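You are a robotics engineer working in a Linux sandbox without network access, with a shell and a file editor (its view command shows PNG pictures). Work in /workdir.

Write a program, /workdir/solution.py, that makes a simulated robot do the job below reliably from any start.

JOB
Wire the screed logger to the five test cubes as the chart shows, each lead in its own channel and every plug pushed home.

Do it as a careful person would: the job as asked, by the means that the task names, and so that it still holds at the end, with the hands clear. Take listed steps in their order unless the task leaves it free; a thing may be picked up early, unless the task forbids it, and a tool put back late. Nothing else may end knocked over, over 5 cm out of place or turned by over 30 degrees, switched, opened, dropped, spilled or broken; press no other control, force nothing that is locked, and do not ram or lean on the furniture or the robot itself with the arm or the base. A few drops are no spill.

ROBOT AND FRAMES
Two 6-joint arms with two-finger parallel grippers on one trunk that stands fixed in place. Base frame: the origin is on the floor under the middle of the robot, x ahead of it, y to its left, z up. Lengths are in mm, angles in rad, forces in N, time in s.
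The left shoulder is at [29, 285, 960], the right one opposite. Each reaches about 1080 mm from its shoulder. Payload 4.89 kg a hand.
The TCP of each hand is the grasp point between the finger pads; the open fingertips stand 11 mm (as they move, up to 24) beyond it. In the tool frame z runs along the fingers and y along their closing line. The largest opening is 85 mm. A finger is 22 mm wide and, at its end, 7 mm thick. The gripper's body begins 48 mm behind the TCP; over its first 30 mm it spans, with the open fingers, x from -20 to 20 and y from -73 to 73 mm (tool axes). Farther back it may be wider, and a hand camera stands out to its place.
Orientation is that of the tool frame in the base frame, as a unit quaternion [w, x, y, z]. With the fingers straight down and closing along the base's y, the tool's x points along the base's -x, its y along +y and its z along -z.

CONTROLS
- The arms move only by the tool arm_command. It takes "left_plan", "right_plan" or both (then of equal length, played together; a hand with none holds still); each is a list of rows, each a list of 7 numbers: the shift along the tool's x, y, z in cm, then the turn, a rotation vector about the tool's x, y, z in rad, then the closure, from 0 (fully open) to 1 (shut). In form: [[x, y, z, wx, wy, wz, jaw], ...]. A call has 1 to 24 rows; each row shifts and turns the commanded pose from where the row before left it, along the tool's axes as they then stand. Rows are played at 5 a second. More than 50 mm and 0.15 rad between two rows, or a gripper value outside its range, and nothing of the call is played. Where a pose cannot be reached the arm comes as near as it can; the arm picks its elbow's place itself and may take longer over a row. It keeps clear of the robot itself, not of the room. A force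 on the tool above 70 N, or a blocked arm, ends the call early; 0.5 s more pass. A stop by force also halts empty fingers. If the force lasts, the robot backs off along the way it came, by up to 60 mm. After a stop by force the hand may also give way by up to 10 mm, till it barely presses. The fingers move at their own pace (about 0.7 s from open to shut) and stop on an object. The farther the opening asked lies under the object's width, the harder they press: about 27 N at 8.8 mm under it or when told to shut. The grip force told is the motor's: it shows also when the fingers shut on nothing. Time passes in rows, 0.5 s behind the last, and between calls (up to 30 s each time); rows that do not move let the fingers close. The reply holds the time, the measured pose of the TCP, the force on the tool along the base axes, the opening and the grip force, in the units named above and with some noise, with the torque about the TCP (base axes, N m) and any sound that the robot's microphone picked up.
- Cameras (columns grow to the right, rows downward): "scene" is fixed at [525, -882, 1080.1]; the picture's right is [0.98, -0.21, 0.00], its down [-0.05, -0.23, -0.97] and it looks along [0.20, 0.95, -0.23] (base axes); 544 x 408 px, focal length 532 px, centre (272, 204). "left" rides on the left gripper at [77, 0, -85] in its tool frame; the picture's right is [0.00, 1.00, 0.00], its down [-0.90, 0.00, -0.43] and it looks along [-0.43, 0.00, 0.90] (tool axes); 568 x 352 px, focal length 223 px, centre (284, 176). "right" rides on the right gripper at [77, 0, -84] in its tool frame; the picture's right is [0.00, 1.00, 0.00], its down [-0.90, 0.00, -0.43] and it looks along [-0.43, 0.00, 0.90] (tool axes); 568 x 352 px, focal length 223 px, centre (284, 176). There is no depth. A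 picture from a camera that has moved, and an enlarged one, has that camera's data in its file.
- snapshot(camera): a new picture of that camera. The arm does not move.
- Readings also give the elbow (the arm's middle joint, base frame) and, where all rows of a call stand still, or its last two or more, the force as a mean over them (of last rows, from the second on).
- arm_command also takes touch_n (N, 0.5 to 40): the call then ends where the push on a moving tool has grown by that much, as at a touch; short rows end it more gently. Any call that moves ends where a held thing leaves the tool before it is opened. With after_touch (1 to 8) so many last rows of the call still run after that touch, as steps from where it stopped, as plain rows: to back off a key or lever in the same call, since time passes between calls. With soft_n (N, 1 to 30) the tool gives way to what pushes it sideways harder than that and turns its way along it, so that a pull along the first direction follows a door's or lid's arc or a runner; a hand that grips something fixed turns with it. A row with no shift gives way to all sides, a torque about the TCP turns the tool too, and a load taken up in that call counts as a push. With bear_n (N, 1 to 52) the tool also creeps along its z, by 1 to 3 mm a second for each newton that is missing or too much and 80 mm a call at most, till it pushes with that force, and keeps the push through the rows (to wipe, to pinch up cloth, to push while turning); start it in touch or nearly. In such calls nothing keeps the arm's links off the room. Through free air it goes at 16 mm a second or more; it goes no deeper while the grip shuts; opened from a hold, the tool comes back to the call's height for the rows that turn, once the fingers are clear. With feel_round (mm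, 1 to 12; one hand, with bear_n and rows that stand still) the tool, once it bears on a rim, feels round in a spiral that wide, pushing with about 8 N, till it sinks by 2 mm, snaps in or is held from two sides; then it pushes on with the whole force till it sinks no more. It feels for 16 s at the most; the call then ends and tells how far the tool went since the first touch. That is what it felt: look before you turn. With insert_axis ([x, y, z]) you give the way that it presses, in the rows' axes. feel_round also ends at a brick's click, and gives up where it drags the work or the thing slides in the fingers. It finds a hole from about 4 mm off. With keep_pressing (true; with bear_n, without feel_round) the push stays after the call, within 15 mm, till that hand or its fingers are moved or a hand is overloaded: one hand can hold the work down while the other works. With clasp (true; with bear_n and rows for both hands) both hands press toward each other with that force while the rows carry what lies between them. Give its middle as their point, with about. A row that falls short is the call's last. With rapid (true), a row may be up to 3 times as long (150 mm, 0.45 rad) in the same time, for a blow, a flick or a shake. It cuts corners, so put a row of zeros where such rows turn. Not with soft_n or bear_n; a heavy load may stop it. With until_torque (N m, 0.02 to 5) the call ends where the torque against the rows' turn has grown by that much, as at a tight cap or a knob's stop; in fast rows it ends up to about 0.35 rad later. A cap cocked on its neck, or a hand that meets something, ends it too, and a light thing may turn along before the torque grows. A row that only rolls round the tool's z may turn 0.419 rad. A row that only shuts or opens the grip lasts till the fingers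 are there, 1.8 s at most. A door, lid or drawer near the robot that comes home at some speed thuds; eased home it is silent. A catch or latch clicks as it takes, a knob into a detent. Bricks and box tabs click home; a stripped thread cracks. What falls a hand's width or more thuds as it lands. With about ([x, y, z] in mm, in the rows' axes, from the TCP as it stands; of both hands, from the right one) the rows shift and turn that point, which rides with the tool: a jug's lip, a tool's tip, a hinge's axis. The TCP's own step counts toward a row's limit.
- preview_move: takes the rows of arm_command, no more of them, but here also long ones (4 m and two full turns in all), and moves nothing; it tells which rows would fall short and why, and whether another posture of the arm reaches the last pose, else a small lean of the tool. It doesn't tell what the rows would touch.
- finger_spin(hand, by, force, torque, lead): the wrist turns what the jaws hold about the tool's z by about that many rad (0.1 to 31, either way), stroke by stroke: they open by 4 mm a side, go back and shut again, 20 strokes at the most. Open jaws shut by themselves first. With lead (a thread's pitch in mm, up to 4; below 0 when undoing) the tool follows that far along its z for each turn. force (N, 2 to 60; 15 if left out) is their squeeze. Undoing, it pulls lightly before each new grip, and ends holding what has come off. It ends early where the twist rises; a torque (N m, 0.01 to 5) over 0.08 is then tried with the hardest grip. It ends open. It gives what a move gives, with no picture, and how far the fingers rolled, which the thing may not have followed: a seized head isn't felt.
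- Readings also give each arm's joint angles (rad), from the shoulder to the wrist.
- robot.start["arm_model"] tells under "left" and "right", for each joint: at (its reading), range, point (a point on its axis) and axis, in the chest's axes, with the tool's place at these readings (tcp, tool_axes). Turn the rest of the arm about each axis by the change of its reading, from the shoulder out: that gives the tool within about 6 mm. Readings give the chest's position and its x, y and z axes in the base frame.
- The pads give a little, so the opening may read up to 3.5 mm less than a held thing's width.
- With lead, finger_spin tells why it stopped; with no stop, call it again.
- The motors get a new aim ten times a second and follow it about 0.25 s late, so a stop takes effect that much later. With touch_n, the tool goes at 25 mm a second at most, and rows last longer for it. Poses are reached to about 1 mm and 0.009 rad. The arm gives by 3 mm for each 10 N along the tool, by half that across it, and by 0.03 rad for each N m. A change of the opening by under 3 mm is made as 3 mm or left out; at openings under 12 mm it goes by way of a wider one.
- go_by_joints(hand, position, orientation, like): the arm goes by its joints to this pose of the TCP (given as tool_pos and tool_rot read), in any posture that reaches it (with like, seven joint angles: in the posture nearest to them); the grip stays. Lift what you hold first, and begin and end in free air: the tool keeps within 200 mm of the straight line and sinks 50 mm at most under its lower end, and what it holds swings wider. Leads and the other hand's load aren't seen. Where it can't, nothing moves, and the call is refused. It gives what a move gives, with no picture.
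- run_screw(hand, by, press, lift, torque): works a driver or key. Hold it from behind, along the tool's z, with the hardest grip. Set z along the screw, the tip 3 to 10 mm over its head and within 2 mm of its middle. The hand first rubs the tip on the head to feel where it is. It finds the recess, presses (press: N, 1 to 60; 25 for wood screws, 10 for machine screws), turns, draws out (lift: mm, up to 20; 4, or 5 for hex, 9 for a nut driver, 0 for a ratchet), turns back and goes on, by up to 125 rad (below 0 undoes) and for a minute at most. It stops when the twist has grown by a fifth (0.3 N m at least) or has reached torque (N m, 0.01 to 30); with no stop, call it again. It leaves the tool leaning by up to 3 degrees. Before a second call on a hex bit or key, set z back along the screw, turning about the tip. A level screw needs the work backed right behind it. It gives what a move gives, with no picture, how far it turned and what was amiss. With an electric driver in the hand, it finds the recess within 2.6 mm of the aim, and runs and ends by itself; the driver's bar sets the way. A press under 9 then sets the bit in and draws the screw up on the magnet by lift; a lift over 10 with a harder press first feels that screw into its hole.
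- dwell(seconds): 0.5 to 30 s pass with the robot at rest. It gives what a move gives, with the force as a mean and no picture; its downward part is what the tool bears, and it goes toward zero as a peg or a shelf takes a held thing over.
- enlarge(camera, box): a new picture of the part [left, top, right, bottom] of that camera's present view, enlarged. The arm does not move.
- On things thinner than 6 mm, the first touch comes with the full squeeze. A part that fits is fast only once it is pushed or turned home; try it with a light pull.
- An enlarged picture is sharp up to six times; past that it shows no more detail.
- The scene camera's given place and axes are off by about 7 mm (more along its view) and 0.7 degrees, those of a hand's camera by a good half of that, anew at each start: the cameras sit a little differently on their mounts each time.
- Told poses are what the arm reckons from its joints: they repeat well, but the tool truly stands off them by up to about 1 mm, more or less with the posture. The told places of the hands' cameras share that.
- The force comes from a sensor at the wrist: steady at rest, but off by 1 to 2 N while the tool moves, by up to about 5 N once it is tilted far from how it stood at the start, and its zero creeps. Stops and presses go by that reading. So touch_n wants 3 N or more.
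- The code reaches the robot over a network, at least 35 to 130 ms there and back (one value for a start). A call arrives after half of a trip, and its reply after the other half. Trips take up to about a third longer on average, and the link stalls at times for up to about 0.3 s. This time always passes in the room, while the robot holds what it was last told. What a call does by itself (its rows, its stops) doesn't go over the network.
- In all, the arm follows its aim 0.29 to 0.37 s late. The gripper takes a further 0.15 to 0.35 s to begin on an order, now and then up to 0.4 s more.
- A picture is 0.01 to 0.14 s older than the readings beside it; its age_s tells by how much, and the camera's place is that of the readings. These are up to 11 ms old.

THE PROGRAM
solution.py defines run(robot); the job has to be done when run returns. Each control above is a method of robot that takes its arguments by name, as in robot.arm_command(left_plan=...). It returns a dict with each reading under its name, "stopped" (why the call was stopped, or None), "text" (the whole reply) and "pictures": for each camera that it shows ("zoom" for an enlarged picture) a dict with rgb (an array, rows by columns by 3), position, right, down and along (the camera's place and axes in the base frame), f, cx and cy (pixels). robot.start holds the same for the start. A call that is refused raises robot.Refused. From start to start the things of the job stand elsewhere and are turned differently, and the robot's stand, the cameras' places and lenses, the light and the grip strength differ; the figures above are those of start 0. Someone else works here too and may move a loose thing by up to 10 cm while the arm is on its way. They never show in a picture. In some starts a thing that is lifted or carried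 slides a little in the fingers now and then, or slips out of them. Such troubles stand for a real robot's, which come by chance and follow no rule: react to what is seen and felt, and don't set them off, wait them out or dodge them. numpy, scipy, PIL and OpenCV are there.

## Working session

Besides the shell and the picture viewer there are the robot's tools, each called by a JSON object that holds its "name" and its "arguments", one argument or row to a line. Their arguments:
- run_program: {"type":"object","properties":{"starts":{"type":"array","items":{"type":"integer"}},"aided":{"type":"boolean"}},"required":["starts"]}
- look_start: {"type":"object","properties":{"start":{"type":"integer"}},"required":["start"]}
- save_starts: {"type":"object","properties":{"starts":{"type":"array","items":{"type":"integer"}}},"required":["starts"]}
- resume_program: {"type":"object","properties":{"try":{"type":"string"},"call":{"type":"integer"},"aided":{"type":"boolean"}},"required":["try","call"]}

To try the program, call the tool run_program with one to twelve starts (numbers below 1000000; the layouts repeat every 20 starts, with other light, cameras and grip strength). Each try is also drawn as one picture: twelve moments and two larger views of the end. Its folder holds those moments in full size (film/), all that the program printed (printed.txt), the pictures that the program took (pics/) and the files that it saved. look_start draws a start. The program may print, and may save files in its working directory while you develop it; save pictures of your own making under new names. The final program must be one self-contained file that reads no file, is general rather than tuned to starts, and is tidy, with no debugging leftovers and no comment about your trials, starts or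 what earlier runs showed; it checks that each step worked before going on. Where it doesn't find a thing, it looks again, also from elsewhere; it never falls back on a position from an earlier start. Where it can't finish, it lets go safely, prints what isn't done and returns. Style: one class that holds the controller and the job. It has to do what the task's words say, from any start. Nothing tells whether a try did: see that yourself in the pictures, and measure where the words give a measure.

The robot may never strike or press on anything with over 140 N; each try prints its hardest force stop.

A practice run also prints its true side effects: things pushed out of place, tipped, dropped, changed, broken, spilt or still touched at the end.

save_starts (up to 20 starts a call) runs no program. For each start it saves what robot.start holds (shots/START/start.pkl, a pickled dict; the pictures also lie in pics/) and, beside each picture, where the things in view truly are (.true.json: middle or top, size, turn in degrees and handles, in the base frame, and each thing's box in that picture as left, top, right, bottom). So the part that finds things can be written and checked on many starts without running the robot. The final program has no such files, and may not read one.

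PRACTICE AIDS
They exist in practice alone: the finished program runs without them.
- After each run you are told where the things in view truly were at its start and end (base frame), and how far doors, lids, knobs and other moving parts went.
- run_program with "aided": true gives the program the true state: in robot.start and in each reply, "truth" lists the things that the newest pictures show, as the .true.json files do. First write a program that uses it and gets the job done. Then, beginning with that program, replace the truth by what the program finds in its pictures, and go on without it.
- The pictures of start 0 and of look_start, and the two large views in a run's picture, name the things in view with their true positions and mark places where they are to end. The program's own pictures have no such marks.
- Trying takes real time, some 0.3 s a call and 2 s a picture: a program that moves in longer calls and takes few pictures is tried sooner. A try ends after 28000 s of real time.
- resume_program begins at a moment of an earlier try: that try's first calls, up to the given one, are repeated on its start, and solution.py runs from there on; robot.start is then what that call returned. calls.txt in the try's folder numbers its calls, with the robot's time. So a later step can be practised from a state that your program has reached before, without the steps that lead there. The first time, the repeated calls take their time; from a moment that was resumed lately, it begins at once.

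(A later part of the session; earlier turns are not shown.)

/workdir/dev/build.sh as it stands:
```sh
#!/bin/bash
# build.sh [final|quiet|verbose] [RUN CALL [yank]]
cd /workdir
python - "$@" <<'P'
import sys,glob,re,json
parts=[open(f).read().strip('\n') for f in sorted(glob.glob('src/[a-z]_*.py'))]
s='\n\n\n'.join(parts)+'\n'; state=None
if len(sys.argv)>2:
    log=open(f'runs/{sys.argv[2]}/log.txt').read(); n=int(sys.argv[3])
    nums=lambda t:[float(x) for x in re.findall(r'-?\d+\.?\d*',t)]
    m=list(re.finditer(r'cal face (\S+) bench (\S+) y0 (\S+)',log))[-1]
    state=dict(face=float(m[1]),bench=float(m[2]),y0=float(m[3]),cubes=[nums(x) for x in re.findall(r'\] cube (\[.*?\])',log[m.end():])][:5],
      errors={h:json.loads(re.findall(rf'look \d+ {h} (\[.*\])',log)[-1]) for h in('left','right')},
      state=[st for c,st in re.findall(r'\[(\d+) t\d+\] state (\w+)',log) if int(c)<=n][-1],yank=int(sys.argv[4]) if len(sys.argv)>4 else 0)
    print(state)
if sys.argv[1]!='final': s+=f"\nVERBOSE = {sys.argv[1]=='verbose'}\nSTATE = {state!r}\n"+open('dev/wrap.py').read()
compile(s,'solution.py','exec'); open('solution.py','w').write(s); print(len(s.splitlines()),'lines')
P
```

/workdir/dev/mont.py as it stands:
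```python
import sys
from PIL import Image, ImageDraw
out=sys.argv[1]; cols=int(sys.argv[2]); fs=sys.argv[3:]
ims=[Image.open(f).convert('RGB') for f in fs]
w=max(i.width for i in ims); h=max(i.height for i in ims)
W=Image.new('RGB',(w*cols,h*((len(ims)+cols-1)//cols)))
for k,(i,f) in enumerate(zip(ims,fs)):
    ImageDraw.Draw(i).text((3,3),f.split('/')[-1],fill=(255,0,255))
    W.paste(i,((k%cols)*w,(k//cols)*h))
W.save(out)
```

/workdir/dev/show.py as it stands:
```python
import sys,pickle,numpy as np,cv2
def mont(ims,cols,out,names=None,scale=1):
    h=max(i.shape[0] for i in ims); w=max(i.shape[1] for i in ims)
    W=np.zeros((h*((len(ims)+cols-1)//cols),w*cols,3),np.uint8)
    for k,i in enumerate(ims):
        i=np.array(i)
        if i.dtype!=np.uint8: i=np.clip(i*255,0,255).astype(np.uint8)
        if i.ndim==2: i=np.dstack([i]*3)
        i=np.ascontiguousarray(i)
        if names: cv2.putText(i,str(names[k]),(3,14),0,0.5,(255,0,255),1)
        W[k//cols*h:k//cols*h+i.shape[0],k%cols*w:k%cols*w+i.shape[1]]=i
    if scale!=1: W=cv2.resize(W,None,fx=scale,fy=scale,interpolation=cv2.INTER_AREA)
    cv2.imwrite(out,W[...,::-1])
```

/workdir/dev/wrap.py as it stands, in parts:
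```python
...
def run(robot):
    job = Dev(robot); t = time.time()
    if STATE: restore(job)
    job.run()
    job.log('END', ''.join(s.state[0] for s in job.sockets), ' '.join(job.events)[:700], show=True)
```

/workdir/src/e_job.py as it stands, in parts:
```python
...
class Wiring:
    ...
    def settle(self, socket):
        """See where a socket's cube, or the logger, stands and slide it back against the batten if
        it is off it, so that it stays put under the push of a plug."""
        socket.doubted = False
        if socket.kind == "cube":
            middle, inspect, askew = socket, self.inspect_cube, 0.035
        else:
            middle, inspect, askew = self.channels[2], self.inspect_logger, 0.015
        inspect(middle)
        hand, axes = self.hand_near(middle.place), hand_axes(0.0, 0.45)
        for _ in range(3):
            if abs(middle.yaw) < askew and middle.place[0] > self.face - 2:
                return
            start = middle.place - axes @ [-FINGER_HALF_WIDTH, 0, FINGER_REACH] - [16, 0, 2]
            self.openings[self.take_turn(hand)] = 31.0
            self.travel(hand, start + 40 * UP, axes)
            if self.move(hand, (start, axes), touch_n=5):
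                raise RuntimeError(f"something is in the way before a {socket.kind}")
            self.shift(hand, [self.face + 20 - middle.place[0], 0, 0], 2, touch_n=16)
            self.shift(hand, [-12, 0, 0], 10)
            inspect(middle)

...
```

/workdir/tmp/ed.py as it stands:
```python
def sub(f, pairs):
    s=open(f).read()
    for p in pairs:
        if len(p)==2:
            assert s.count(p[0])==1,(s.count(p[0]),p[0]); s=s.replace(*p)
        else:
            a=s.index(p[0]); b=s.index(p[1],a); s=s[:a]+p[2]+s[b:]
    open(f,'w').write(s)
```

View /workdir/tmp/m.png

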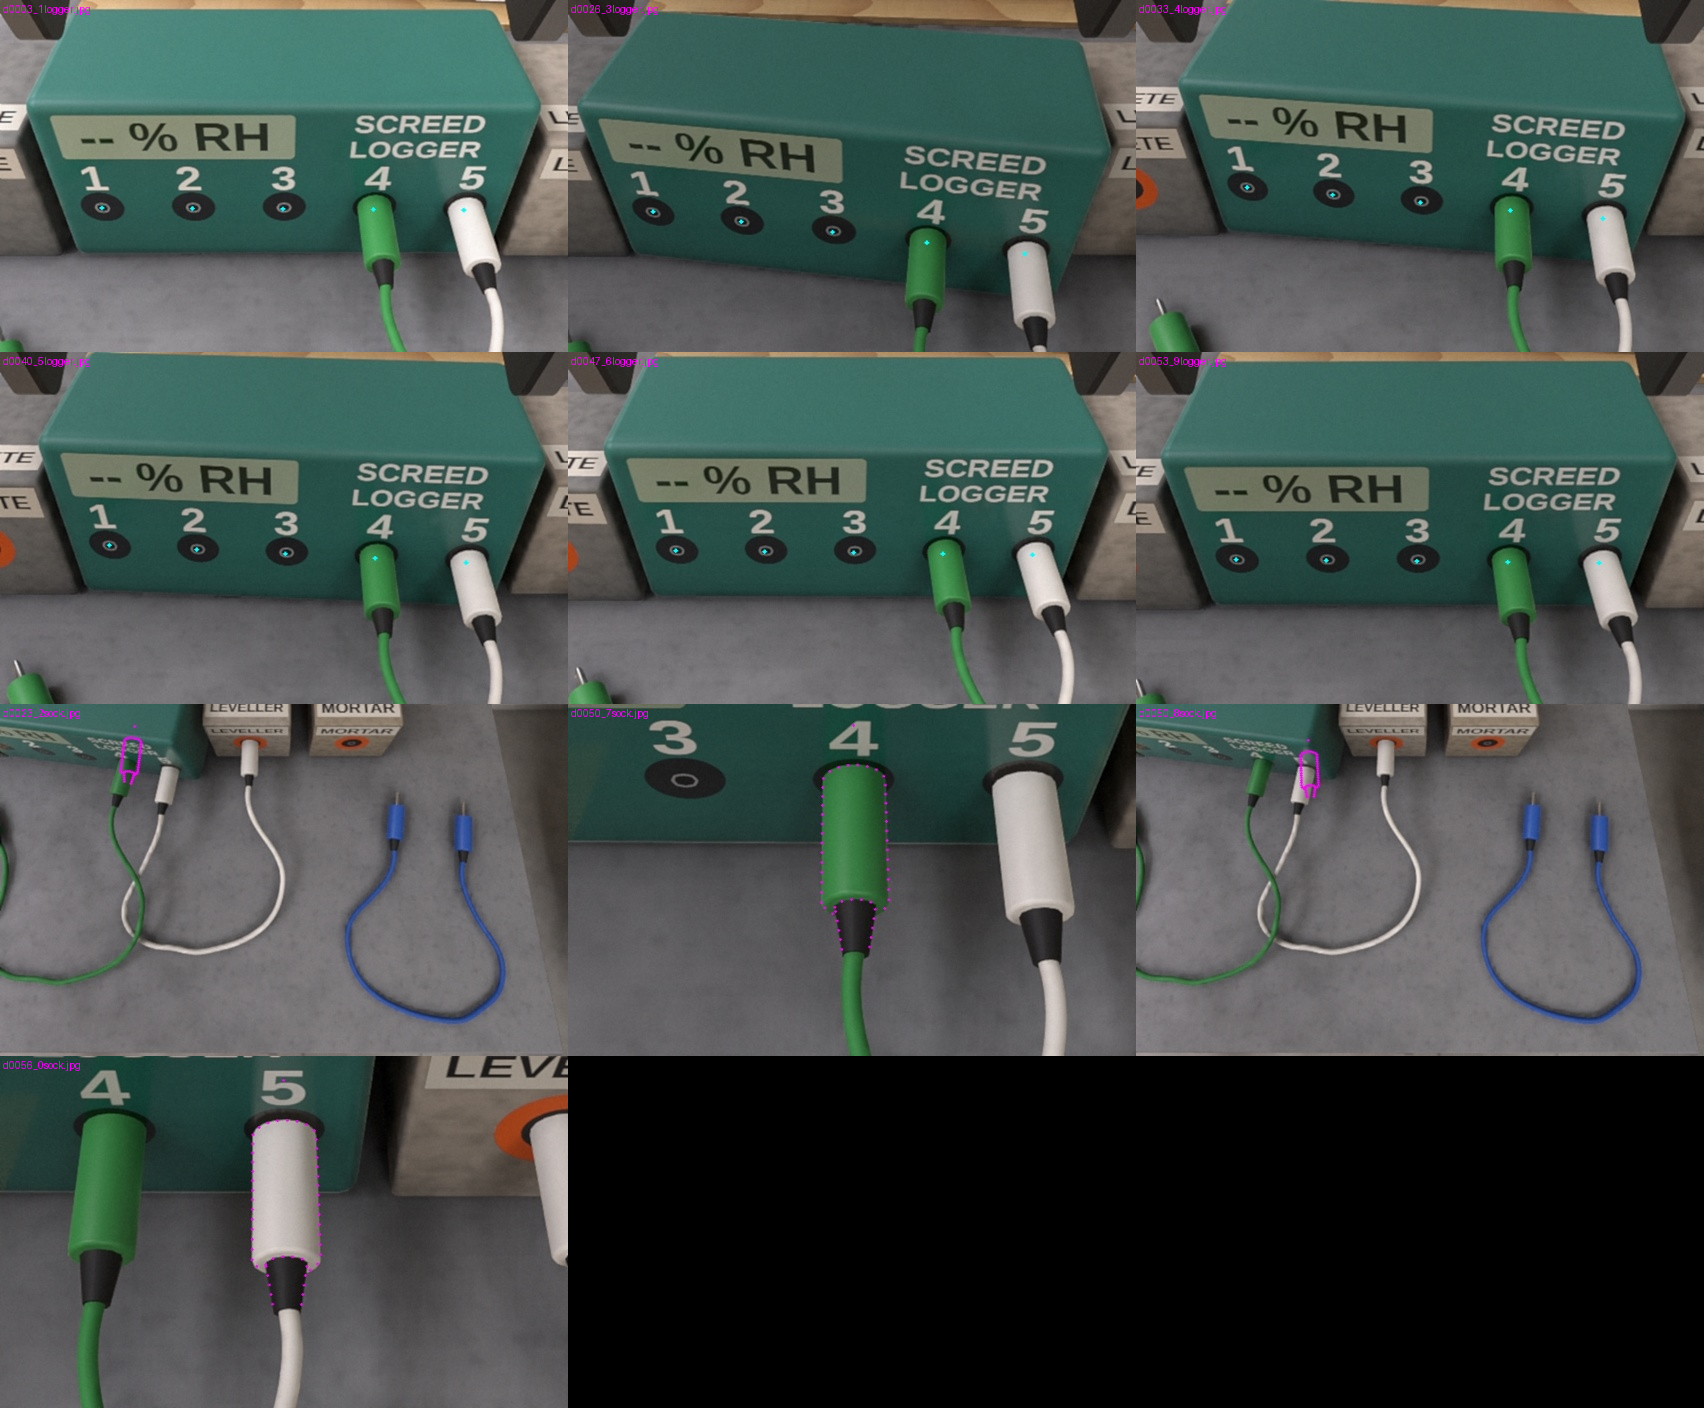

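```bash
cd /workdir && cd tmp && python - <<'P'
from ed import sub
sub('../src/e_job.py',[('''        for _ in range(3):
            if abs(middle.yaw) < askew''','''        for _ in range(5):
            if abs(middle.yaw) < askew''')])
P
cd .. && dev/build.sh quiet
```

```text
1530 lines
```

{"name": "run_program", "arguments": {
  "starts": [200,201,202,203,204,205,206,207,208,209,210,211]
}}

```text
start 200: the program ran to its end; ended at 836 s after 466 calls; force stops 0; side effects: none; picture: runs/023_start200/film.png
truly, at the start (base frame, mm): red lead middle [640.0, 94.0, 744.0]; red plug middle [742.0, 112.0, 747.0], turned -93.0 degrees; red plug middle [734.0, 55.0, 747.0], turned -98.0 degrees; yellow lead middle [682.0, 192.0, 743.0]; yellow plug middle [760.0, 259.0, 747.0], turned -66.0 degrees; yellow plug middle [784.0, 205.0, 747.0], turned -67.0 degrees; blue lead middle [626.0, -318.0, 744.0]; blue plug middle [724.0, -285.0, 747.0], turned -87.0 degrees; blue plug middle [725.0, -345.0, 747.0], turned -89.0 degrees; green lead middle [679.0, -63.0, 743.0]; green plug middle [781.0, -50.0, 747.0], turned -99.0 degrees; green plug middle [771.0, -109.0, 747.0], turned -99.0 degrees; white lead middle [660.0, -231.0, 743.0]; white plug middle [749.0, -178.0, 747.0], turned -76.0 degrees; white plug middle [763.0, -236.0, 747.0], turned -76.0 degrees; gypsum cube middle [873.0, 202.0, 775.0], turned -90.0 degrees
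truly, at the end (base frame, mm): red lead middle [737.0, 92.0, 755.0]; red plug middle [826.0, 202.0, 775.0], turned -90.0 degrees; red plug middle [826.0, -14.0, 775.0], turned -90.0 degrees; yellow lead middle [732.0, 39.0, 756.0]; yellow plug middle [826.0, 123.0, 775.0], turned -90.0 degrees; yellow plug middle [826.0, -52.0, 775.0], turned -90.0 degrees; blue lead middle [737.0, -202.0, 760.0]; blue plug middle [826.0, -90.0, 775.0], turned -90.0 degrees; blue plug middle [826.0, -318.0, 775.0], turned -90.0 degrees; green lead middle [732.0, -42.0, 755.0]; green plug middle [826.0, 45.0, 775.0], turned -90.0 degrees; green plug middle [826.0, -128.0, 775.0], turned -90.0 degrees; white lead middle [729.0, -196.0, 756.0]; white plug middle [826.0, -166.0, 775.0], turned -90.0 degrees; white plug middle [826.0, -226.0, 775.0], turned -90.0 degrees; felt buffer middle [733.0, 470.0, 764.0], turned -90.0 degrees
[466 t836] END hhhhhhhhhh wL wR gR bL bR rR gL yR >rL yL rL

start 201: the program ran to its end; ended at 850 s after 460 calls; force stops 0; side effects: none; picture: runs/023_start201/film.png
truly, at the start (base frame, mm): red lead middle [590.0, 124.0, 738.0]; red plug middle [685.0, 161.0, 747.0], turned -86.0 degrees; red plug middle [690.0, 103.0, 747.0], turned -86.0 degrees; yellow lead middle [644.0, 304.0, 743.0]; yellow plug middle [747.0, 315.0, 747.0], turned -101.0 degrees; yellow plug middle [735.0, 256.0, 747.0], turned -101.0 degrees; blue lead middle [628.0, -277.0, 744.0]; blue plug middle [717.0, -235.0, 747.0], turned -84.0 degrees; blue plug middle [735.0, -300.0, 747.0], turned -85.0 degrees; green lead middle [626.0, -22.0, 743.0]; green plug middle [727.0, -4.0, 747.0], turned -97.0 degrees; green plug middle [720.0,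 -63.0, 747.0], turned -97.0 degrees; white lead middle [635.0, -162.0, 743.0]; white plug middle [748.0, -143.0, 747.0], turned -95.0 degrees; white plug middle [718.0, -202.0, 747.0], turned -97.0 degrees; gypsum cube middle [873.0, 252.0, 775.0], turned -90.0 degrees
truly, at the end (base frame, mm): red lead middle [738.0, 142.0, 755.0]; red plug middle [826.0, 251.0, 775.0], turned -90.0 degrees; red plug middle [826.0, 36.0, 775.0], turned -90.0 degrees; yellow lead middle [732.0, 84.0, 755.0]; yellow plug middle [826.0, 174.0, 775.0], turned -90.0 degrees; yellow plug middle [826.0, -2.0, 775.0], turned -90.0 degrees; blue lead middle [734.0, -153.0, 762.0]; blue plug middle [826.0, -41.0, 775.0], turned -90.0 degrees; blue plug middle [826.0, -254.0, 775.0], turned -90.0 degrees; green lead middle [732.0, 8.0, 754.0]; green plug middle [826.0, 95.0, 775.0], turned -90.0 degrees; green plug middle [826.0, -78.0, 775.0], turned -90.0 degrees; white lead middle [755.0, -104.0, 768.0]; white plug middle [826.0, -116.0, 775.0], turned -90.0 degrees; white plug middle [826.0, -176.0, 775.0], turned -90.0 degrees; dark stain pot middle [663.0, 565.0, 763.0], turned -90.0 degrees
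[460 t850] END hhhhhhhhhh gR gL rR wL wR bL bR rL yR yL @12 yL

start 202: the program ran to its end; ended at 865 s after 456 calls; force stops 0; side effects: none; picture: runs/023_start202/film.png
truly, at the start (base frame, mm): red lead middle [678.0, 110.0, 743.0]; red plug middle [773.0, 150.0, 747.0], turned -84.0 degrees; red plug middle [779.0, 90.0, 747.0], turned -84.0 degrees; yellow lead middle [646.0, 315.0, 743.0]; yellow plug middle [745.0, 343.0, 747.0], turned -92.0 degrees; yellow plug middle [743.0, 283.0, 747.0], turned -92.0 degrees; blue lead middle [704.0, -321.0, 743.0]; blue plug middle [789.0, -264.0, 747.0], turned -73.0 degrees; blue plug middle [807.0, -321.0, 747.0], turned -73.0 degrees; green lead middle [690.0, -38.0, 743.0]; green plug middle [781.0, 9.0, 747.0], turned -80.0 degrees; green plug middle [792.0, -49.0, 747.0], turned -80.0 degrees; white lead middle [666.0, -123.0, 744.0]; white plug middle [767.0, -100.0, 747.0], turned -92.0 degrees; white plug middle [762.0, -160.0, 747.0], turned -95.0 degrees; gypsum cube middle [873.0, 252.0, 775.0], turned -90.0 degrees
truly, at the end (base frame, mm): red lead middle [738.0, 143.0, 754.0]; red plug middle [826.0, 252.0, 775.0], turned -90.0 degrees; red plug middle [826.0, 36.0, 775.0], turned -90.0 degrees; yellow lead middle [732.0, 84.0, 756.0]; yellow plug middle [826.0, 174.0, 775.0], turned -90.0 degrees; yellow plug middle [826.0, -2.0, 775.0], turned -90.0 degrees; blue lead middle [735.0, -144.0, 760.0]; blue plug middle [826.0, -40.0, 775.0], turned -90.0 degrees; blue plug middle [826.0, -254.0, 775.0], turned -90.0 degrees; green lead middle [732.0, 8.0, 755.0]; green plug middle [826.0, 95.0, 775.0], turned -90.0 degrees; green plug middle [826.0, -78.0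, 775.0], turned -90.0 degrees; white lead middle [730.0, -145.0, 756.0]; white plug middle [826.0, -116.0, 775.0], turned -90.0 degrees; white plug middle [826.0, -176.0, 775.0], turned -90.0 degrees; mortar cube middle [874.0, -254.0, 775.0], turned -90.0 degrees
[456 t865] END hhhhhhhhhh wR wL gR bL bR rL rR gL yR yL @12 yL

start 203: the program ran to its end; ended at 849 s after 459 calls; force stops 0; side effects: none; picture: runs/023_start203/film.png
truly, at the start (base frame, mm): red lead middle [703.0, 93.0, 744.0]; red plug middle [772.0, 168.0, 747.0], turned -61.0 degrees; red plug middle [808.0, 111.0, 747.0], turned -65.0 degrees; yellow lead middle [645.0, 294.0, 739.0]; yellow plug middle [740.0, 333.0, 747.0], turned -84.0 degrees; yellow plug middle [746.0, 275.0, 747.0], turned -84.0 degrees; blue lead middle [682.0, -261.0, 744.0]; blue plug middle [782.0, -239.0, 747.0], turned -94.0 degrees; blue plug middle [779.0, -299.0, 747.0], turned -94.0 degrees; green lead middle [706.0, 50.0, 744.0]; green plug middle [807.0, 21.0, 747.0], turned -122.0 degrees; green plug middle [772.0, -28.0, 747.0], turned -122.0 degrees; white lead middle [676.0, -168.0, 742.0]; white plug middle [762.0, -111.0, 747.0], turned -73.0 degrees; white plug middle [780.0, -169.0, 747.0], turned -73.0 degrees; mortar cube middle [923.0, -254.0, 775.0], turned -90.0 degrees
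truly, at the end (base frame, mm): red lead middle [790.0, 138.0, 754.0]; red plug middle [876.0, 251.0, 775.0], turned -90.0 degrees; red plug middle [876.0, 36.0, 775.0], turned -90.0 degrees; yellow lead middle [781.0, 85.0, 757.0]; yellow plug middle [876.0, 174.0, 775.0], turned -90.0 degrees; yellow plug middle [876.0, -2.0, 775.0], turned -90.0 degrees; blue lead middle [785.0, -145.0, 760.0]; blue plug middle [876.0, -41.0, 775.0], turned -90.0 degrees; blue plug middle [876.0, -254.0, 775.0], turned -90.0 degrees; green lead middle [782.0, 13.0, 755.0]; green plug middle [876.0, 96.0, 775.0], turned -90.0 degrees; green plug middle [876.0, -78.0, 775.0], turned -90.0 degrees; white lead middle [780.0, -146.0, 756.0]; white plug middle [876.0, -116.0, 775.0], turned -90.0 degrees; white plug middle [876.0, -176.0, 775.0], turned -90.0 degrees; dark stain pot middle [713.0, 565.0, 763.0], turned -90.0 degrees
[459 t849] END hhhhhhhhhh wR wL gR bL bR rL yR >rR gL rR yL

start 204: the program ran to its end; ended at 891 s after 466 calls; force stops 0; side effects: none; picture: runs/023_start204/film.png
truly, at the start (base frame, mm): red lead middle [683.0, 61.0, 743.0]; red plug middle [784.0, 77.0, 747.0], turned -98.0 degrees; red plug middle [776.0, 18.0, 747.0], turned -98.0 degrees; yellow lead middle [689.0, 239.0, 743.0]; yellow plug middle [791.0, 253.0, 747.0], turned -99.0 degrees; yellow plug middle [782.0, 194.0, 747.0], turned -99.0 degrees; blue lead middle [723.0, -420.0, 743.0]; blue plug middle [825.0, -406.0, 747.0], turned -100.0 degrees; blue plug middle [815.0, -465.0, 747.0], turned -99.0 degrees; green lead middle [732.0, -78.0, 743.0]; green plug middle [825.0, -34.0, 747.0], turned -82.0 degrees; green plug middle [833.0, -93.0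, 747.0], turned -82.0 degrees; white lead middle [679.0, -248.0, 743.0]; white plug middle [777.0, -217.0, 747.0], turned -89.0 degrees; white plug middle [778.0, -277.0, 747.0], turned -89.0 degrees
truly, at the end (base frame, mm): red lead middle [787.0, 43.0, 756.0]; red plug middle [876.0, 152.0, 775.0], turned -90.0 degrees; red plug middle [876.0, -64.0, 775.0], turned -91.0 degrees; yellow lead middle [782.0, -14.0, 756.0]; yellow plug middle [876.0, 74.0, 775.0], turned -90.0 degrees; yellow plug middle [876.0, -102.0, 775.0], turned -90.0 degrees; blue lead middle [787.0, -250.0, 760.0]; blue plug middle [876.0, -140.0, 775.0], turned -90.0 degrees; blue plug middle [876.0, -365.0, 775.0], turned -90.0 degrees; green lead middle [782.0, -91.0, 754.0]; green plug middle [876.0, -4.0, 775.0], turned -90.0 degrees; green plug middle [876.0, -178.0, 775.0], turned -91.0 degrees; white lead middle [780.0, -245.0, 756.0]; white plug middle [876.0, -216.0, 775.0], turned -90.0 degrees; white plug middle [876.0, -276.0, 775.0], turned -90.0 degrees; felt buffer middle [783.0, 420.0, 764.0], turned -90.0 degrees
[466 t891] END hhhhhhhhhh wL wR gR gL rR rL bL bR yR yL @12 yL

start 205: the program ran to its end; ended at 831 s after 461 calls; force stops 0; side effects: none; picture: runs/023_start205/film.png
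truly, at the start (base frame, mm): red lead middle [666.0, 247.0, 744.0]; red plug middle [768.0, 236.0, 747.0], turned -114.0 degrees; red plug middle [744.0, 181.0, 747.0], turned -113.0 degrees; yellow lead middle [653.0, 277.0, 743.0]; yellow plug middle [722.0, 362.0, 747.0], turned -55.0 degrees; yellow plug middle [747.0, 302.0, 747.0], turned -56.0 degrees; blue lead middle [644.0, -198.0, 743.0]; blue plug middle [750.0, -195.0, 747.0], turned -102.0 degrees; blue plug middle [729.0, -250.0, 747.0], turned -108.0 degrees; green lead middle [679.0, 111.0, 743.0]; green plug middle [781.0, 112.0, 747.0], turned -106.0 degrees; green plug middle [765.0, 55.0, 747.0], turned -106.0 degrees; white lead middle [655.0, -64.0, 743.0]; white plug middle [729.0, 5.0, 747.0], turned -63.0 degrees; white plug middle [758.0, -48.0, 747.0], turned -63.0 degrees; gypsum cube middle [873.0, 352.0, 775.0], turned -90.0 degrees
truly, at the end (base frame, mm): red lead middle [738.0, 243.0, 754.0]; red plug middle [826.0, 352.0, 775.0], turned -90.0 degrees; red plug middle [826.0, 136.0, 775.0], turned -90.0 degrees; yellow lead middle [732.0, 187.0, 757.0]; yellow plug middle [826.0, 274.0, 775.0], turned -90.0 degrees; yellow plug middle [826.0, 98.0, 775.0], turned -90.0 degrees; blue lead middle [737.0, -51.0, 760.0]; blue plug middle [826.0, 59.0, 775.0], turned -90.0 degrees; blue plug middle [826.0, -166.0, 775.0], turned -90.0 degrees; green lead middle [732.0, 109.0, 755.0]; green plug middle [826.0, 195.0, 775.0], turned -90.0 degrees; green plug middle [826.0, 22.0, 775.0], turned -90.0 degrees; white lead middle [730.0, -46.0, 756.0]; white plug middle [826.0, -16.0, 775.0], turned -90.0 degrees; white plug middle [826.0, -76.0, 775.0], turned -90.0 degrees; dark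 stain pot middle [663.0, 665.0, 763.0], turned -90.0 degrees
[461 t831] END hhhhhhhhhh wR wL gR bL bR >gL rR gL yR yL rL

start 206: the program ran to its end; ended at 893 s after 463 calls; force stops 0; side effects: none; picture: runs/023_start206/film.png
truly, at the start (base frame, mm): red lead middle [646.0, -27.0, 745.0]; red plug middle [714.0, 50.0, 747.0], turned -59.0 degrees; red plug middle [743.0, 1.0, 747.0], turned -57.0 degrees; yellow lead middle [633.0, 252.0, 743.0]; yellow plug middle [735.0, 242.0, 747.0], turned -112.0 degrees; yellow plug middle [712.0, 187.0, 747.0], turned -112.0 degrees; blue lead middle [624.0, -427.0, 742.0]; blue plug middle [703.0, -361.0, 747.0], turned -67.0 degrees; blue plug middle [726.0, -416.0, 747.0], turned -67.0 degrees; green lead middle [652.0, -72.0, 743.0]; green plug middle [753.0, -89.0, 747.0], turned -116.0 degrees; green plug middle [727.0, -143.0, 747.0], turned -117.0 degrees; white lead middle [663.0, -307.0, 743.0]; white plug middle [733.0, -235.0, 747.0], turned -57.0 degrees; white plug middle [766.0, -284.0, 747.0], turned -57.0 degrees; mortar cube middle [869.0, -359.0, 775.0], turned -92.0 degrees
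truly, at the end (base frame, mm): red lead middle [738.0, 44.0, 754.0]; red plug middle [826.0, 152.0, 775.0], turned -90.0 degrees; red plug middle [826.0, -64.0, 775.0], turned -90.0 degrees; yellow lead middle [731.0, -16.0, 756.0]; yellow plug middle [826.0, 74.0, 775.0], turned -90.0 degrees; yellow plug middle [826.0, -102.0, 775.0], turned -90.0 degrees; blue lead middle [736.0, -247.0, 761.0]; blue plug middle [826.0, -140.0, 775.0], turned -89.0 degrees; blue plug middle [826.0, -358.0, 775.0], turned -90.0 degrees; green lead middle [732.0, -91.0, 755.0]; green plug middle [826.0, -4.0, 775.0], turned -90.0 degrees; green plug middle [826.0, -178.0, 775.0], turned -91.0 degrees; white lead middle [729.0, -238.0, 755.0]; white plug middle [826.0, -216.0, 775.0], turned -90.0 degrees; white plug middle [826.0, -276.0, 775.0], turned -90.0 degrees; felt buffer middle [733.0, 420.0, 764.0], turned -90.0 degrees
[463 t893] END hhhhhhhhhh wL wR gR bL bR rL rR gL yR yL @12 yL

start 207: the program ran to its end; ended at 812 s after 439 calls; force stops 0; side effects: none; picture: runs/023_start207/film.png
truly, at the start (base frame, mm): red lead middle [738.0, 224.0, 743.0]; red plug middle [833.0, 261.0, 747.0], turned -86.0 degrees; red plug middle [838.0, 202.0, 747.0], turned -86.0 degrees; yellow lead middle [722.0, 416.0, 743.0]; yellow plug middle [824.0, 411.0, 747.0], turned -110.0 degrees; yellow plug middle [804.0, 355.0, 747.0], turned -110.0 degrees; blue lead middle [657.0, -264.0, 741.0]; blue plug middle [745.0, -212.0, 747.0], turned -76.0 degrees; blue plug middle [759.0, -269.0, 747.0], turned -76.0 degrees; green lead middle [683.0, 0.0, 743.0]; green plug middle [793.0, 36.0, 747.0], turned -82.0 degrees; green plug middle [772.0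, -41.0, 747.0], turned -96.0 degrees; white lead middle [737.0, -125.0, 743.0]; white plug middle [837.0, -100.0, 747.0], turned -89.0 degrees; white plug middle [834.0, -160.0, 747.0], turned -95.0 degrees; dark stain pot middle [713.0, 615.0, 763.0], turned -90.0 degrees
truly, at the end (base frame, mm): red lead middle [787.0, 194.0, 758.0]; red plug middle [876.0, 301.0, 775.0], turned -90.0 degrees; red plug middle [876.0, 86.0, 775.0], turned -91.0 degrees; yellow lead middle [782.0, 135.0, 755.0]; yellow plug middle [876.0, 224.0, 775.0], turned -90.0 degrees; yellow plug middle [876.0, 48.0, 775.0], turned -90.0 degrees; blue lead middle [785.0, -94.0, 760.0]; blue plug middle [876.0, 10.0, 775.0], turned -90.0 degrees; blue plug middle [876.0, -204.0, 775.0], turned -90.0 degrees; green lead middle [782.0, 58.0, 754.0]; green plug middle [876.0, 145.0, 775.0], turned -90.0 degrees; green plug middle [876.0, -28.0, 775.0], turned -91.0 degrees; white lead middle [780.0, -95.0, 756.0]; white plug middle [876.0, -66.0, 775.0], turned -90.0 degrees; white plug middle [876.0, -127.0, 775.0], turned -90.0 degrees; felt buffer middle [783.0, 570.0, 764.0], turned -90.0 degrees
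[439 t812] END hhhhhhhhhh gR gL rR rL yR wL wR bL bR yL

start 208: the program ran to its end; ended at 885 s after 491 calls; force stops 0; side effects: none; picture: runs/023_start208/film.png
truly, at the start (base frame, mm): red lead middle [726.0, 91.0, 743.0]; red plug middle [800.0, 162.0, 747.0], turned -63.0 degrees; red plug middle [827.0, 109.0, 747.0], turned -63.0 degrees; yellow lead middle [698.0, 236.0, 743.0]; yellow plug middle [793.0, 276.0, 747.0], turned -84.0 degrees; yellow plug middle [799.0, 216.0, 747.0], turned -84.0 degrees; blue lead middle [726.0, -253.0, 743.0]; blue plug middle [828.0, -269.0, 747.0], turned -116.0 degrees; blue plug middle [802.0, -323.0, 747.0], turned -116.0 degrees; green lead middle [724.0, 1.0, 744.0]; green plug middle [818.0, 38.0, 747.0], turned -85.0 degrees; green plug middle [826.0, -21.0, 747.0], turned -84.0 degrees; white lead middle [691.0, -180.0, 744.0]; white plug middle [786.0, -139.0, 747.0], turned -83.0 degrees; white plug middle [792.0, -198.0, 747.0], turned -82.0 degrees; mortar cube middle [923.0, -304.0, 775.0], turned -90.0 degrees
truly, at the end (base frame, mm): red lead middle [788.0, 92.0, 755.0]; red plug middle [876.0, 201.0, 775.0], turned -90.0 degrees; red plug middle [876.0, -14.0, 775.0], turned -90.0 degrees; yellow lead middle [782.0, 34.0, 755.0]; yellow plug middle [876.0, 124.0, 775.0], turned -90.0 degrees; yellow plug middle [876.0, -52.0, 775.0], turned -90.0 degrees; blue lead middle [785.0, -197.0, 759.0]; blue plug middle [876.0, -90.0, 775.0], turned -90.0 degrees; blue plug middle [876.0, -304.0, 775.0], turned -90.0 degrees; green lead middle [782.0, -41.0, 756.0]; green plug middle [876.0, 46.0, 775.0], turned -90.0 degrees; green plug middle [876.0, -128.0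, 775.0], turned -90.0 degrees; white lead middle [780.0, -198.0, 756.0]; white plug middle [876.0, -166.0, 775.0], turned -90.0 degrees; white plug middle [876.0, -226.0, 775.0], turned -90.0 degrees
[491 t886] END hhhhhhhhhh gL wR >bL bR wL bL gR rR rL yR yL @12 yL

start 209: the program ran to its end; ended at 1559 s after 1005 calls; force stops 0; side effects: none; picture: runs/023_start209/film.png
truly, at the start (base frame, mm): red lead middle [676.0, 148.0, 743.0]; red plug middle [761.0, 205.0, 747.0], turned -73.0 degrees; red plug middle [778.0, 148.0, 747.0], turned -73.0 degrees; yellow lead middle [714.0, 306.0, 743.0]; yellow plug middle [791.0, 374.0, 747.0], turned -65.0 degrees; yellow plug middle [816.0, 320.0, 747.0], turned -65.0 degrees; blue lead middle [749.0, -265.0, 743.0]; blue plug middle [845.0, -229.0, 747.0], turned -86.0 degrees; blue plug middle [848.0, -288.0, 747.0], turned -86.0 degrees; green lead middle [710.0, 16.0, 743.0]; green plug middle [790.0, 81.0, 747.0], turned -68.0 degrees; green plug middle [813.0, 26.0, 747.0], turned -68.0 degrees; white lead middle [676.0, -99.0, 742.0]; white plug middle [762.0, -43.0, 747.0], turned -74.0 degrees; white plug middle [778.0, -100.0, 747.0], turned -74.0 degrees; gypsum cube middle [913.0, 311.0, 775.0], turned -87.0 degrees
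truly, at the end (base frame, mm): red lead middle [745.0, 277.0, 752.0]; red plug middle [876.0, 311.0, 775.0], turned -90.0 degrees; red plug middle [786.0, 159.0, 747.0], turned -139.0 degrees; yellow lead middle [709.0, 302.0, 743.0]; yellow plug middle [791.0, 375.0, 747.0], turned -65.0 degrees; yellow plug middle [820.0, 283.0, 747.0], turned -87.0 degrees; blue lead middle [787.0, -75.0, 769.0]; blue plug middle [875.0, -28.0, 775.0], turned -90.0 degrees; blue plug middle [872.0, -195.0, 775.0], turned -97.0 degrees; green lead middle [752.0, 117.0, 750.0]; green plug middle [876.0, 146.0, 775.0], turned -90.0 degrees; green plug middle [818.0, 34.0, 747.0], turned -115.0 degrees; white lead middle [757.0, -81.0, 753.0]; white plug middle [818.0, 32.0, 762.0], turned -71.0 degrees; white plug middle [876.0, -126.0, 775.0], turned -90.0 degrees; dark stain pot middle [713.0, 615.0, 763.0], turned -90.0 degrees
[80 t111] chart rygwbwrybg
[1007 t1559] END hehhheeehe wR bL gL >yR rL >wL bR wL !lead is caught.! socke !was not found.! socke !was not found.! socke !was not found.! socke !was not found.! socke !was not found.! socke !was not found.! socke !was not found.! socke !was not found.! socke !was not found.! socke !was not found.! socke !was not found.! socke !was not found.! socke !was not found.! socke !was not found.! socke !was not found.! socke !was not found.! socke !was not found.! socke !was not found.! socke !was not found.! socke !was not found.! socke !was not found.! socke !was not found.! socke !was not found.! socke !was not found.! socke !was not found.! socke !was not found.! socke !was not found.! socke !was not found.! socke !was n

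start 210: the program ran to its end; ended at 803 s after 432 calls; force stops 0; side effects: none; picture: runs/023_start210/film.png
truly, at the start (base frame, mm): red lead middle [737.0, 244.0, 743.0]; red plug middle [820.0, 305.0, 747.0], turned -70.0 degrees; red plug middle [840.0, 248.0, 747.0], turned -73.0 degrees; yellow lead middle [742.0, 401.0, 743.0]; yellow plug middle [822.0, 466.0, 747.0], turned -68.0 degrees; yellow plug middle [845.0, 410.0, 747.0], turned -68.0 degrees; blue lead middle [713.0, -198.0, 743.0]; blue plug middle [808.0, -158.0, 747.0], turned -85.0 degrees; blue plug middle [814.0, -218.0, 747.0], turned -85.0 degrees; green lead middle [711.0, 190.0, 744.0]; green plug middle [808.0, 166.0, 747.0], turned -123.0 degrees; green plug middle [782.0, 113.0, 747.0], turned -119.0 degrees; white lead middle [737.0, -34.0, 743.0]; white plug middle [816.0, 31.0, 747.0], turned -67.0 degrees; white plug middle [840.0, -24.0, 747.0], turned -67.0 degrees; cement cube middle [923.0, 274.0, 775.0], turned -90.0 degrees
truly, at the end (base frame, mm): red lead middle [788.0, 249.0, 758.0]; red plug middle [876.0, 360.0, 775.0], turned -90.0 degrees; red plug middle [876.0, 136.0, 775.0], turned -90.0 degrees; yellow lead middle [782.0, 185.0, 755.0]; yellow plug middle [876.0, 274.0, 775.0], turned -90.0 degrees; yellow plug middle [876.0, 98.0, 775.0], turned -90.0 degrees; blue lead middle [785.0, -44.0, 760.0]; blue plug middle [876.0, 60.0, 775.0], turned -90.0 degrees; blue plug middle [876.0, -154.0, 775.0], turned -90.0 degrees; green lead middle [782.0, 109.0, 754.0]; green plug middle [876.0, 196.0, 775.0], turned -90.0 degrees; green plug middle [876.0, 22.0, 775.0], turned -90.0 degrees; white lead middle [780.0, -45.0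, 756.0]; white plug middle [876.0, -16.0, 775.0], turned -90.0 degrees; white plug middle [876.0, -76.0, 775.0], turned -90.0 degrees; gypsum cube middle [924.0, 360.0, 775.0], turned -90.0 degrees
[432 t803] END hhhhhhhhhh gL wR wL gR rL rR bL bR yR yL

start 211: the program ran to its end; ended at 986 s after 513 calls; force stops 0; side effects: none; picture: runs/023_start211/film.png
truly, at the start (base frame, mm): red lead middle [661.0, 6.0, 741.0]; red plug middle [749.0, 48.0, 747.0], turned -81.0 degrees; red plug middle [765.0, -7.0, 747.0], turned -82.0 degrees; yellow lead middle [736.0, 144.0, 743.0]; yellow plug middle [819.0, 204.0, 747.0], turned -71.0 degrees; yellow plug middle [838.0, 147.0, 747.0], turned -71.0 degrees; blue lead middle [714.0, -453.0, 743.0]; blue plug middle [784.0, -377.0, 747.0], turned -60.0 degrees; blue plug middle [814.0, -429.0, 747.0], turned -60.0 degrees; green lead middle [688.0, -133.0, 744.0]; green plug middle [780.0, -86.0, 747.0], turned -78.0 degrees; green plug middle [787.0, -137.0, 747.0], turned -74.0 degrees; white lead middle [687.0, -172.0, 743.0]; white plug middle [790.0, -187.0, 747.0], turned -114.0 degrees; white plug middle [762.0, -240.0, 747.0], turned -117.0 degrees; dark stain pot middle [713.0, 465.0, 763.0], turned -90.0 degrees
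truly, at the end (base frame, mm): red lead middle [787.0, 41.0, 756.0]; red plug middle [876.0, 152.0, 775.0], turned -90.0 degrees; red plug middle [876.0, -64.0, 775.0], turned -90.0 degrees; yellow lead middle [781.0, -9.0, 756.0]; yellow plug middle [876.0, 74.0, 775.0], turned -90.0 degrees; yellow plug middle [876.0, -102.0, 775.0], turned -91.0 degrees; blue lead middle [785.0, -245.0, 760.0]; blue plug middle [876.0, -140.0, 775.0], turned -90.0 degrees; blue plug middle [876.0, -354.0, 775.0], turned -90.0 degrees; green lead middle [782.0, -91.0, 755.0]; green plug middle [876.0, -4.0, 775.0], turned -90.0 degrees; green plug middle [876.0, -178.0, 775.0], turned -91.0 degrees; white lead middle [780.0, -247.0, 756.0]; white plug middle [876.0, -216.0, 775.0], turned -90.0 degrees; white plug middle [876.0, -276.0, 775.0], turned -90.0 degrees; mortar cube middle [924.0, -354.0, 775.0], turned -90.0 degrees
[513 t986] END hhhhhhhhhh wR wL gR bL bR >gL rR gL @-28 gL >rL yR yL rL
```

```bash
cd /workdir && ls runs/023_start209/*chart* runs/023_start209/*cube* | head; grep -n "SETBACK\|ACT\|chart\|SOCKET\|cube \|logger" runs/023_start209/log.txt | head -50 | cut -c1-160; sed -n 76,84p runs/023_start209/calls.txt | cut -c1-200; python dev/mont.py tmp/m.png 2 runs/023_start209/*chart.jpg $(ls runs/023_start209/*cube.jpg | head -1) $(ls runs/023_start209/*sock.jpg | head -1) $(ls runs/023_start209/*logger.jpg | tail -1)
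```

```text
runs/023_start209/d0080_2chart.jpg
runs/023_start209/d0358_2cube.jpg
runs/023_start209/d0376_4cube.jpg
runs/023_start209/d0394_6cube.jpg
runs/023_start209/d0412_8cube.jpg
runs/023_start209/d0430_0cube.jpg
runs/023_start209/d0448_2cube.jpg
runs/023_start209/d0466_4cube.jpg
runs/023_start209/d0484_6cube.jpg
runs/023_start209/d0502_8cube.jpg
54:[52 t69] cube [877.7 309.8 774. ] yaw 3.06 dx -10.47
62:[59 t83] cube [889.  311.4 774. ] yaw 0.06 dx 0.82
66:[62 t86] cube [888.2 224.1 773.9] yaw -0.07 dx 0.00
70:[65 t89] cube [887.9 146.2 774.1] yaw -0.10 dx -0.31
75:[69 t96] cube [ 887.8 -126.6  774. ] yaw -0.16 dx -0.32
79:[72 t99] cube [ 887.8 -204.5  773.8] yaw -0.07 dx -0.33
84:[76 t107] logger [888.3   9.7 773.9] yaw 0.00 dx 0.09
89:[80 t111] chart rygwbwrybg
109:[88 t124] ACT wR
162:[123 t190] ACT bL
215:[159 t263] ACT gL
270:[195 t332] ACT >yR
310:[221 t382] ACT rL
363:[256 t450] ACT >wL
403:[282 t502] ACT bR
455:[316 t564] ACT wL
473:[332 t596] SETBACK Setback: the lead is caught.
482:[341 t616] logger [889.4   9.6 773.9] yaw 0.00 dx 1.28
496:[349 t629] SOCKET far blue home -> empty 0.10 0.33 2.56
506:[358 t639] SETBACK Setback: a cube was not found.
521:[367 t655] SOCKET far blue home -> empty 0.08 0.27 3.16
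531:[376 t664] SETBACK Setback: a cube was not found.
546:[385 t680] SOCKET far blue home -> empty 0.08 0.26 3.38
556:[394 t690] SETBACK Setback: a cube was not found.
571:[403 t705] SOCKET far blue home -> empty 0.06 0.29 2.83
581:[412 t715] SETBACK Setback: a cube was not found.
596:[421 t732] SOCKET far blue home -> empty 0.06 0.29 2.91
606:[430 t741] SETBACK Setback: a cube was not found.
621:[439 t758] SOCKET far blue home -> empty 0.09 0.30 2.95
631:[448 t767] SETBACK Setback: a cube was not found.
646:[457 t783] SOCKET far blue home -> empty 0.07 0.29 2.68
656:[466 t792] SETBACK Setback: a cube was not found.
671:[475 t810] SOCKET far blue home -> empty 0.07 0.34 2.74
681:[484 t819] SETBACK Setback: a cube was not found.
696:[493 t835] SOCKET far blue home -> empty 0.08 0.27 3.28
706:[502 t844] SETBACK Setback: a cube was not found.
721:[511 t860] SOCKET far blue home -> empty 0.09 0.21 2.84
731:[520 t869] SETBACK Setback: a cube was not found.
746:[529 t885] SOCKET far blue home -> empty 0.07 0.32 2.49
756:[538 t895] SETBACK Setback: a cube was not found.
771:[547 t910] SOCKET far blue home -> empty 0.08 0.35 2.75
781:[556 t920] SETBACK Setback: a cube was not found.
796:[565 t936] SOCKET far blue home -> empty 0.07 0.35 2.34
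806:[574 t945] SETBACK Setback: a cube was not found.
821:[583 t961] SOCKET far blue home -> empty 0.07 0.33 2.41
831:[592 t970] SETBACK Setback: a cube was not found.
846:[601 t986] SOCKET far blue home -> empty 0.08 0.29 2.65
856:[610 t996] SETBACK Setback: a cube was not found.
871:[619 t1012] SOCKET far blue home -> empty 0.10 0.31 2.34
881:[628 t1021] SETBACK Setback: a cube was not found.
76 107.3 s enlarge
77 109.8 s arm_command
78 110.9 s arm_command
79 111.0 s snapshot
80 111.1 s enlarge
81 113.9 s arm_command
82 115.0 s arm_command
83 115.0 s enlarge
84 117.5 s arm_command
```

View /workdir/tmp/m.png

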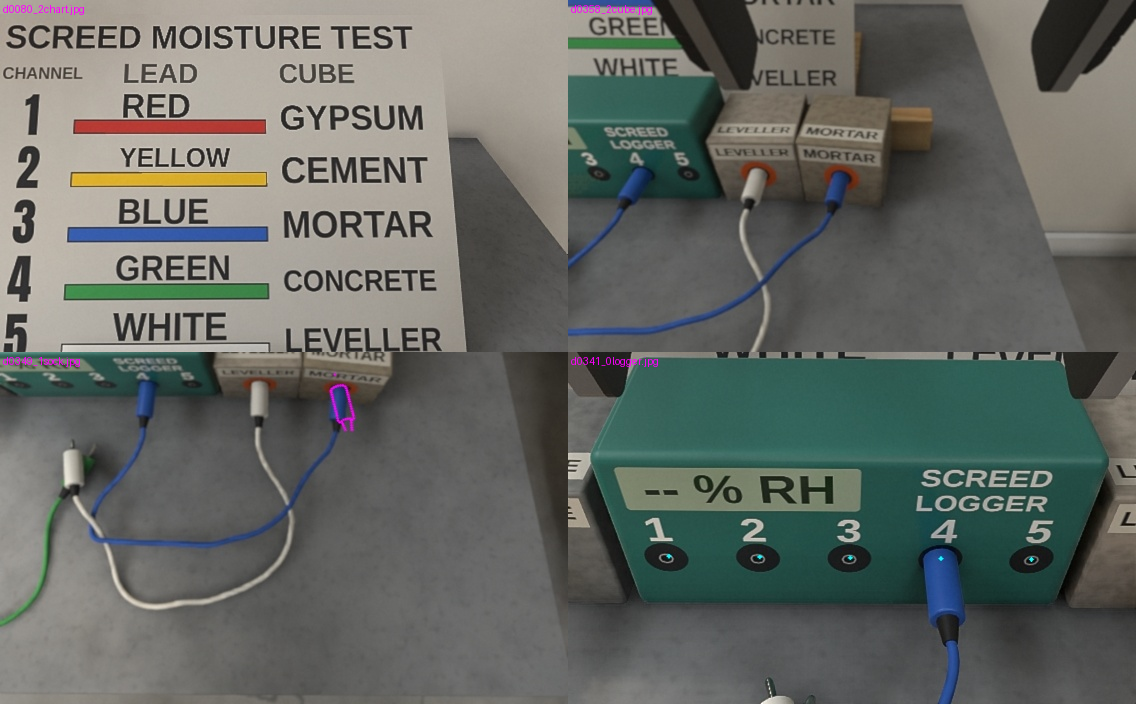

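```bash
cd /workdir && cat dev/t12.py; cat dev/mont.py
```

```text
exec(open('/workdir/dev/lib.py').read())
run='/workdir/runs/015_start1'
log=open(run+'/log.txt').read()
cubes=re.findall(r'\[(\d+) t\d+\] cube (\[.*?\]) yaw (\S+)',log)
ims=[]
for part,charts in ((cubes[:5],(69,73,77,81)),(cubes[5:10],(151,))):
    labels=[]
    for n,p,yaw in part:
        v=load_view(run,int(n)); l=read_label(v,nums(p),np.radians(float(yaw))); labels.append(l)
        grid = face_grid(nums(p), 0, span(-34, 34, 0.25), -span(-32, -17, 0.25))
        ims.append(np.vstack([np.clip(pick(v.rgb,project(v,grid)).mean(-1),0,255),cv2.resize(np.clip(l[0].reshape(20,120)*4000+128,0,255),(273,46))]))
    for c in charts:
        ch=read_chart(load_view(run,c))
        if ch is None: print(c,None); continue
        print(c,[k for k,_ in ch]); print(np.array([[n[0]@l[0] for l in labels] for _,n in ch]))
cv2.imwrite('/workdir/tmp/m.png',np.vstack([np.hstack(ims[:5]),np.hstack(ims[5:])]).astype(np.uint8))
import sys
from PIL import Image, ImageDraw
out=sys.argv[1]; cols=int(sys.argv[2]); fs=sys.argv[3:]
ims=[Image.open(f).convert('RGB') for f in fs]
w=max(i.width for i in ims); h=max(i.height for i in ims)
W=Image.new('RGB',(w*cols,h*((len(ims)+cols-1)//cols)))
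for k,(i,f) in enumerate(zip(ims,fs)):
    ImageDraw.Draw(i).text((3,3),f.split('/')[-1],fill=(255,0,255))
    W.paste(i,((k%cols)*w,(k//cols)*h))
W.save(out)
```

```bash
cd /workdir && cat dev/lib.py && grep -n "BENCH_DEPTH\|FIRM_PUSH\|range(5):$" src/*.py | head; sed -n 494,507p runs/023_start209/log.txt | cut -c1-170; python - <<'P'
import glob,subprocess
fs=sorted(glob.glob('/workdir/runs/023_*/*chart.jpg'))
subprocess.run(['python','dev/mont.py','tmp/m.png','3']+fs)
P
```

```text
import sys,pickle,glob,time
sys.path.insert(0,'/workdir/dev')
from show import mont
exec(''.join(open(f).read() for f in sorted(glob.glob('/workdir/src/[a-d]_*.py'))))
np.set_printoptions(precision=2,suppress=True,linewidth=200)
def mkview(p,hand,err=np.zeros(6)):
    v=SimpleNamespace(hand=hand,rgb=np.asarray(p['rgb'],np.float32),told_place=np.array(p['position']),told_axes=Rotation.from_matrix(np.stack([p['right'],p['down'],p['along']],1)).as_matrix(),f=p['f'],centre=np.array([p['cx'],p['cy']])-.5,shades=None,smooth=None)
    mount(v,err); return v
def draw_plug(v,pose,colour=None,im=None):
    if im is None: im=np.clip(v.rgb,0,255).astype(np.uint8).copy()
    pts,n,b=plug_outline(v,pose)
    for u in project(v,plug_points(pose,np.r_[pts,[[PIN_END,0,0]]])): cv2.circle(im,(int(u[0]*8),int(u[1]*8)),6,(255,0,255),-1,cv2.LINE_AA,3)
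    return im
import json,re
from PIL import Image
def load_view(run,n):
    looks=[int(x) for x in re.findall(r'look (\d+) ',open(run+'/log.txt').read())]
    files=sorted((x for x in glob.glob(f'{run}/pics/*.json') if 'true' not in x and '/000_' not in x),key=lambda x:int(x.split('/')[-1].split('_')[0]))
    f=files[looks.index(n)]
    p=json.load(open(f)); p['rgb']=np.array(Image.open(f[:-4]+'png').convert('RGB'))
    m=re.search(rf'look {n} (\w+) (\[.*\])',open(run+'/log.txt').read())
    return mkview(p,m[1],np.array(json.loads(m[2])))
def nums(s): return np.array([float(x) for x in re.findall(r'-?\d+\.?\d*',s)])
src/a_geo.py:43:FIRM_PUSH, HARDEST_PUSH = 10.0, 28.0
src/b_sock.py:199:    for gap in range(5):
src/e_job.py:229:        for _ in range(5):
src/e_job.py:585:            if push > (FIRM_PUSH if "snap" in self.sounds else HARDEST_PUSH):
      socket white home met 0.79 like 0.89 gap -0.7
      socket blue empty met 0.10 like 0.33 gap 2.6
[349 t629] SOCKET far blue home -> empty 0.10 0.33 2.56
   350 t632.7 right n=11 {} pos [820.5, -203.5, 894.8] F [-0.2, -1.1, -0.3] op 85.1  
   351 t633.8 right n=2 {} pos [820.5, -203.7, 894.8] F [-0.2, -1.0, -0.5] op 85.1  
   look 352 right [4.4522, -0.9616, -4.3875, -0.0043, 0.0033, -0.0063]
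   353 t634.9 right n=2 {} pos [800.8, -174.9, 894.1] F [0.4, -0.4, 0.0] op 85.1  
   354 t636.0 right n=2 {} pos [800.9, -175.0, 894.2] F [0.7, -0.1, 0.1] op 85.1  
   look 355 right [4.4522, -0.9616, -4.3875, -0.0043, 0.0033, -0.0063]
   356 t637.5 right n=4 {} pos [751.2, -234.1, 964.1] F [0.5, -1.0, -0.5] op 85.1  
   357 t638.6 right n=2 {} pos [751.2, -234.1, 964.1] F [0.5, -0.8, -0.3] op 85.1  
   look 358 right [4.4522, -0.9616, -4.3875, -0.0043, 0.0033, -0.0063]
[358 t639] SETBACK Setback: a cube was not found.
   359 t641.3 right n=8 {} pos [559.2, -419.3, 1020.0] F [0.5, -0.2, -0.3] op 85.1  
```

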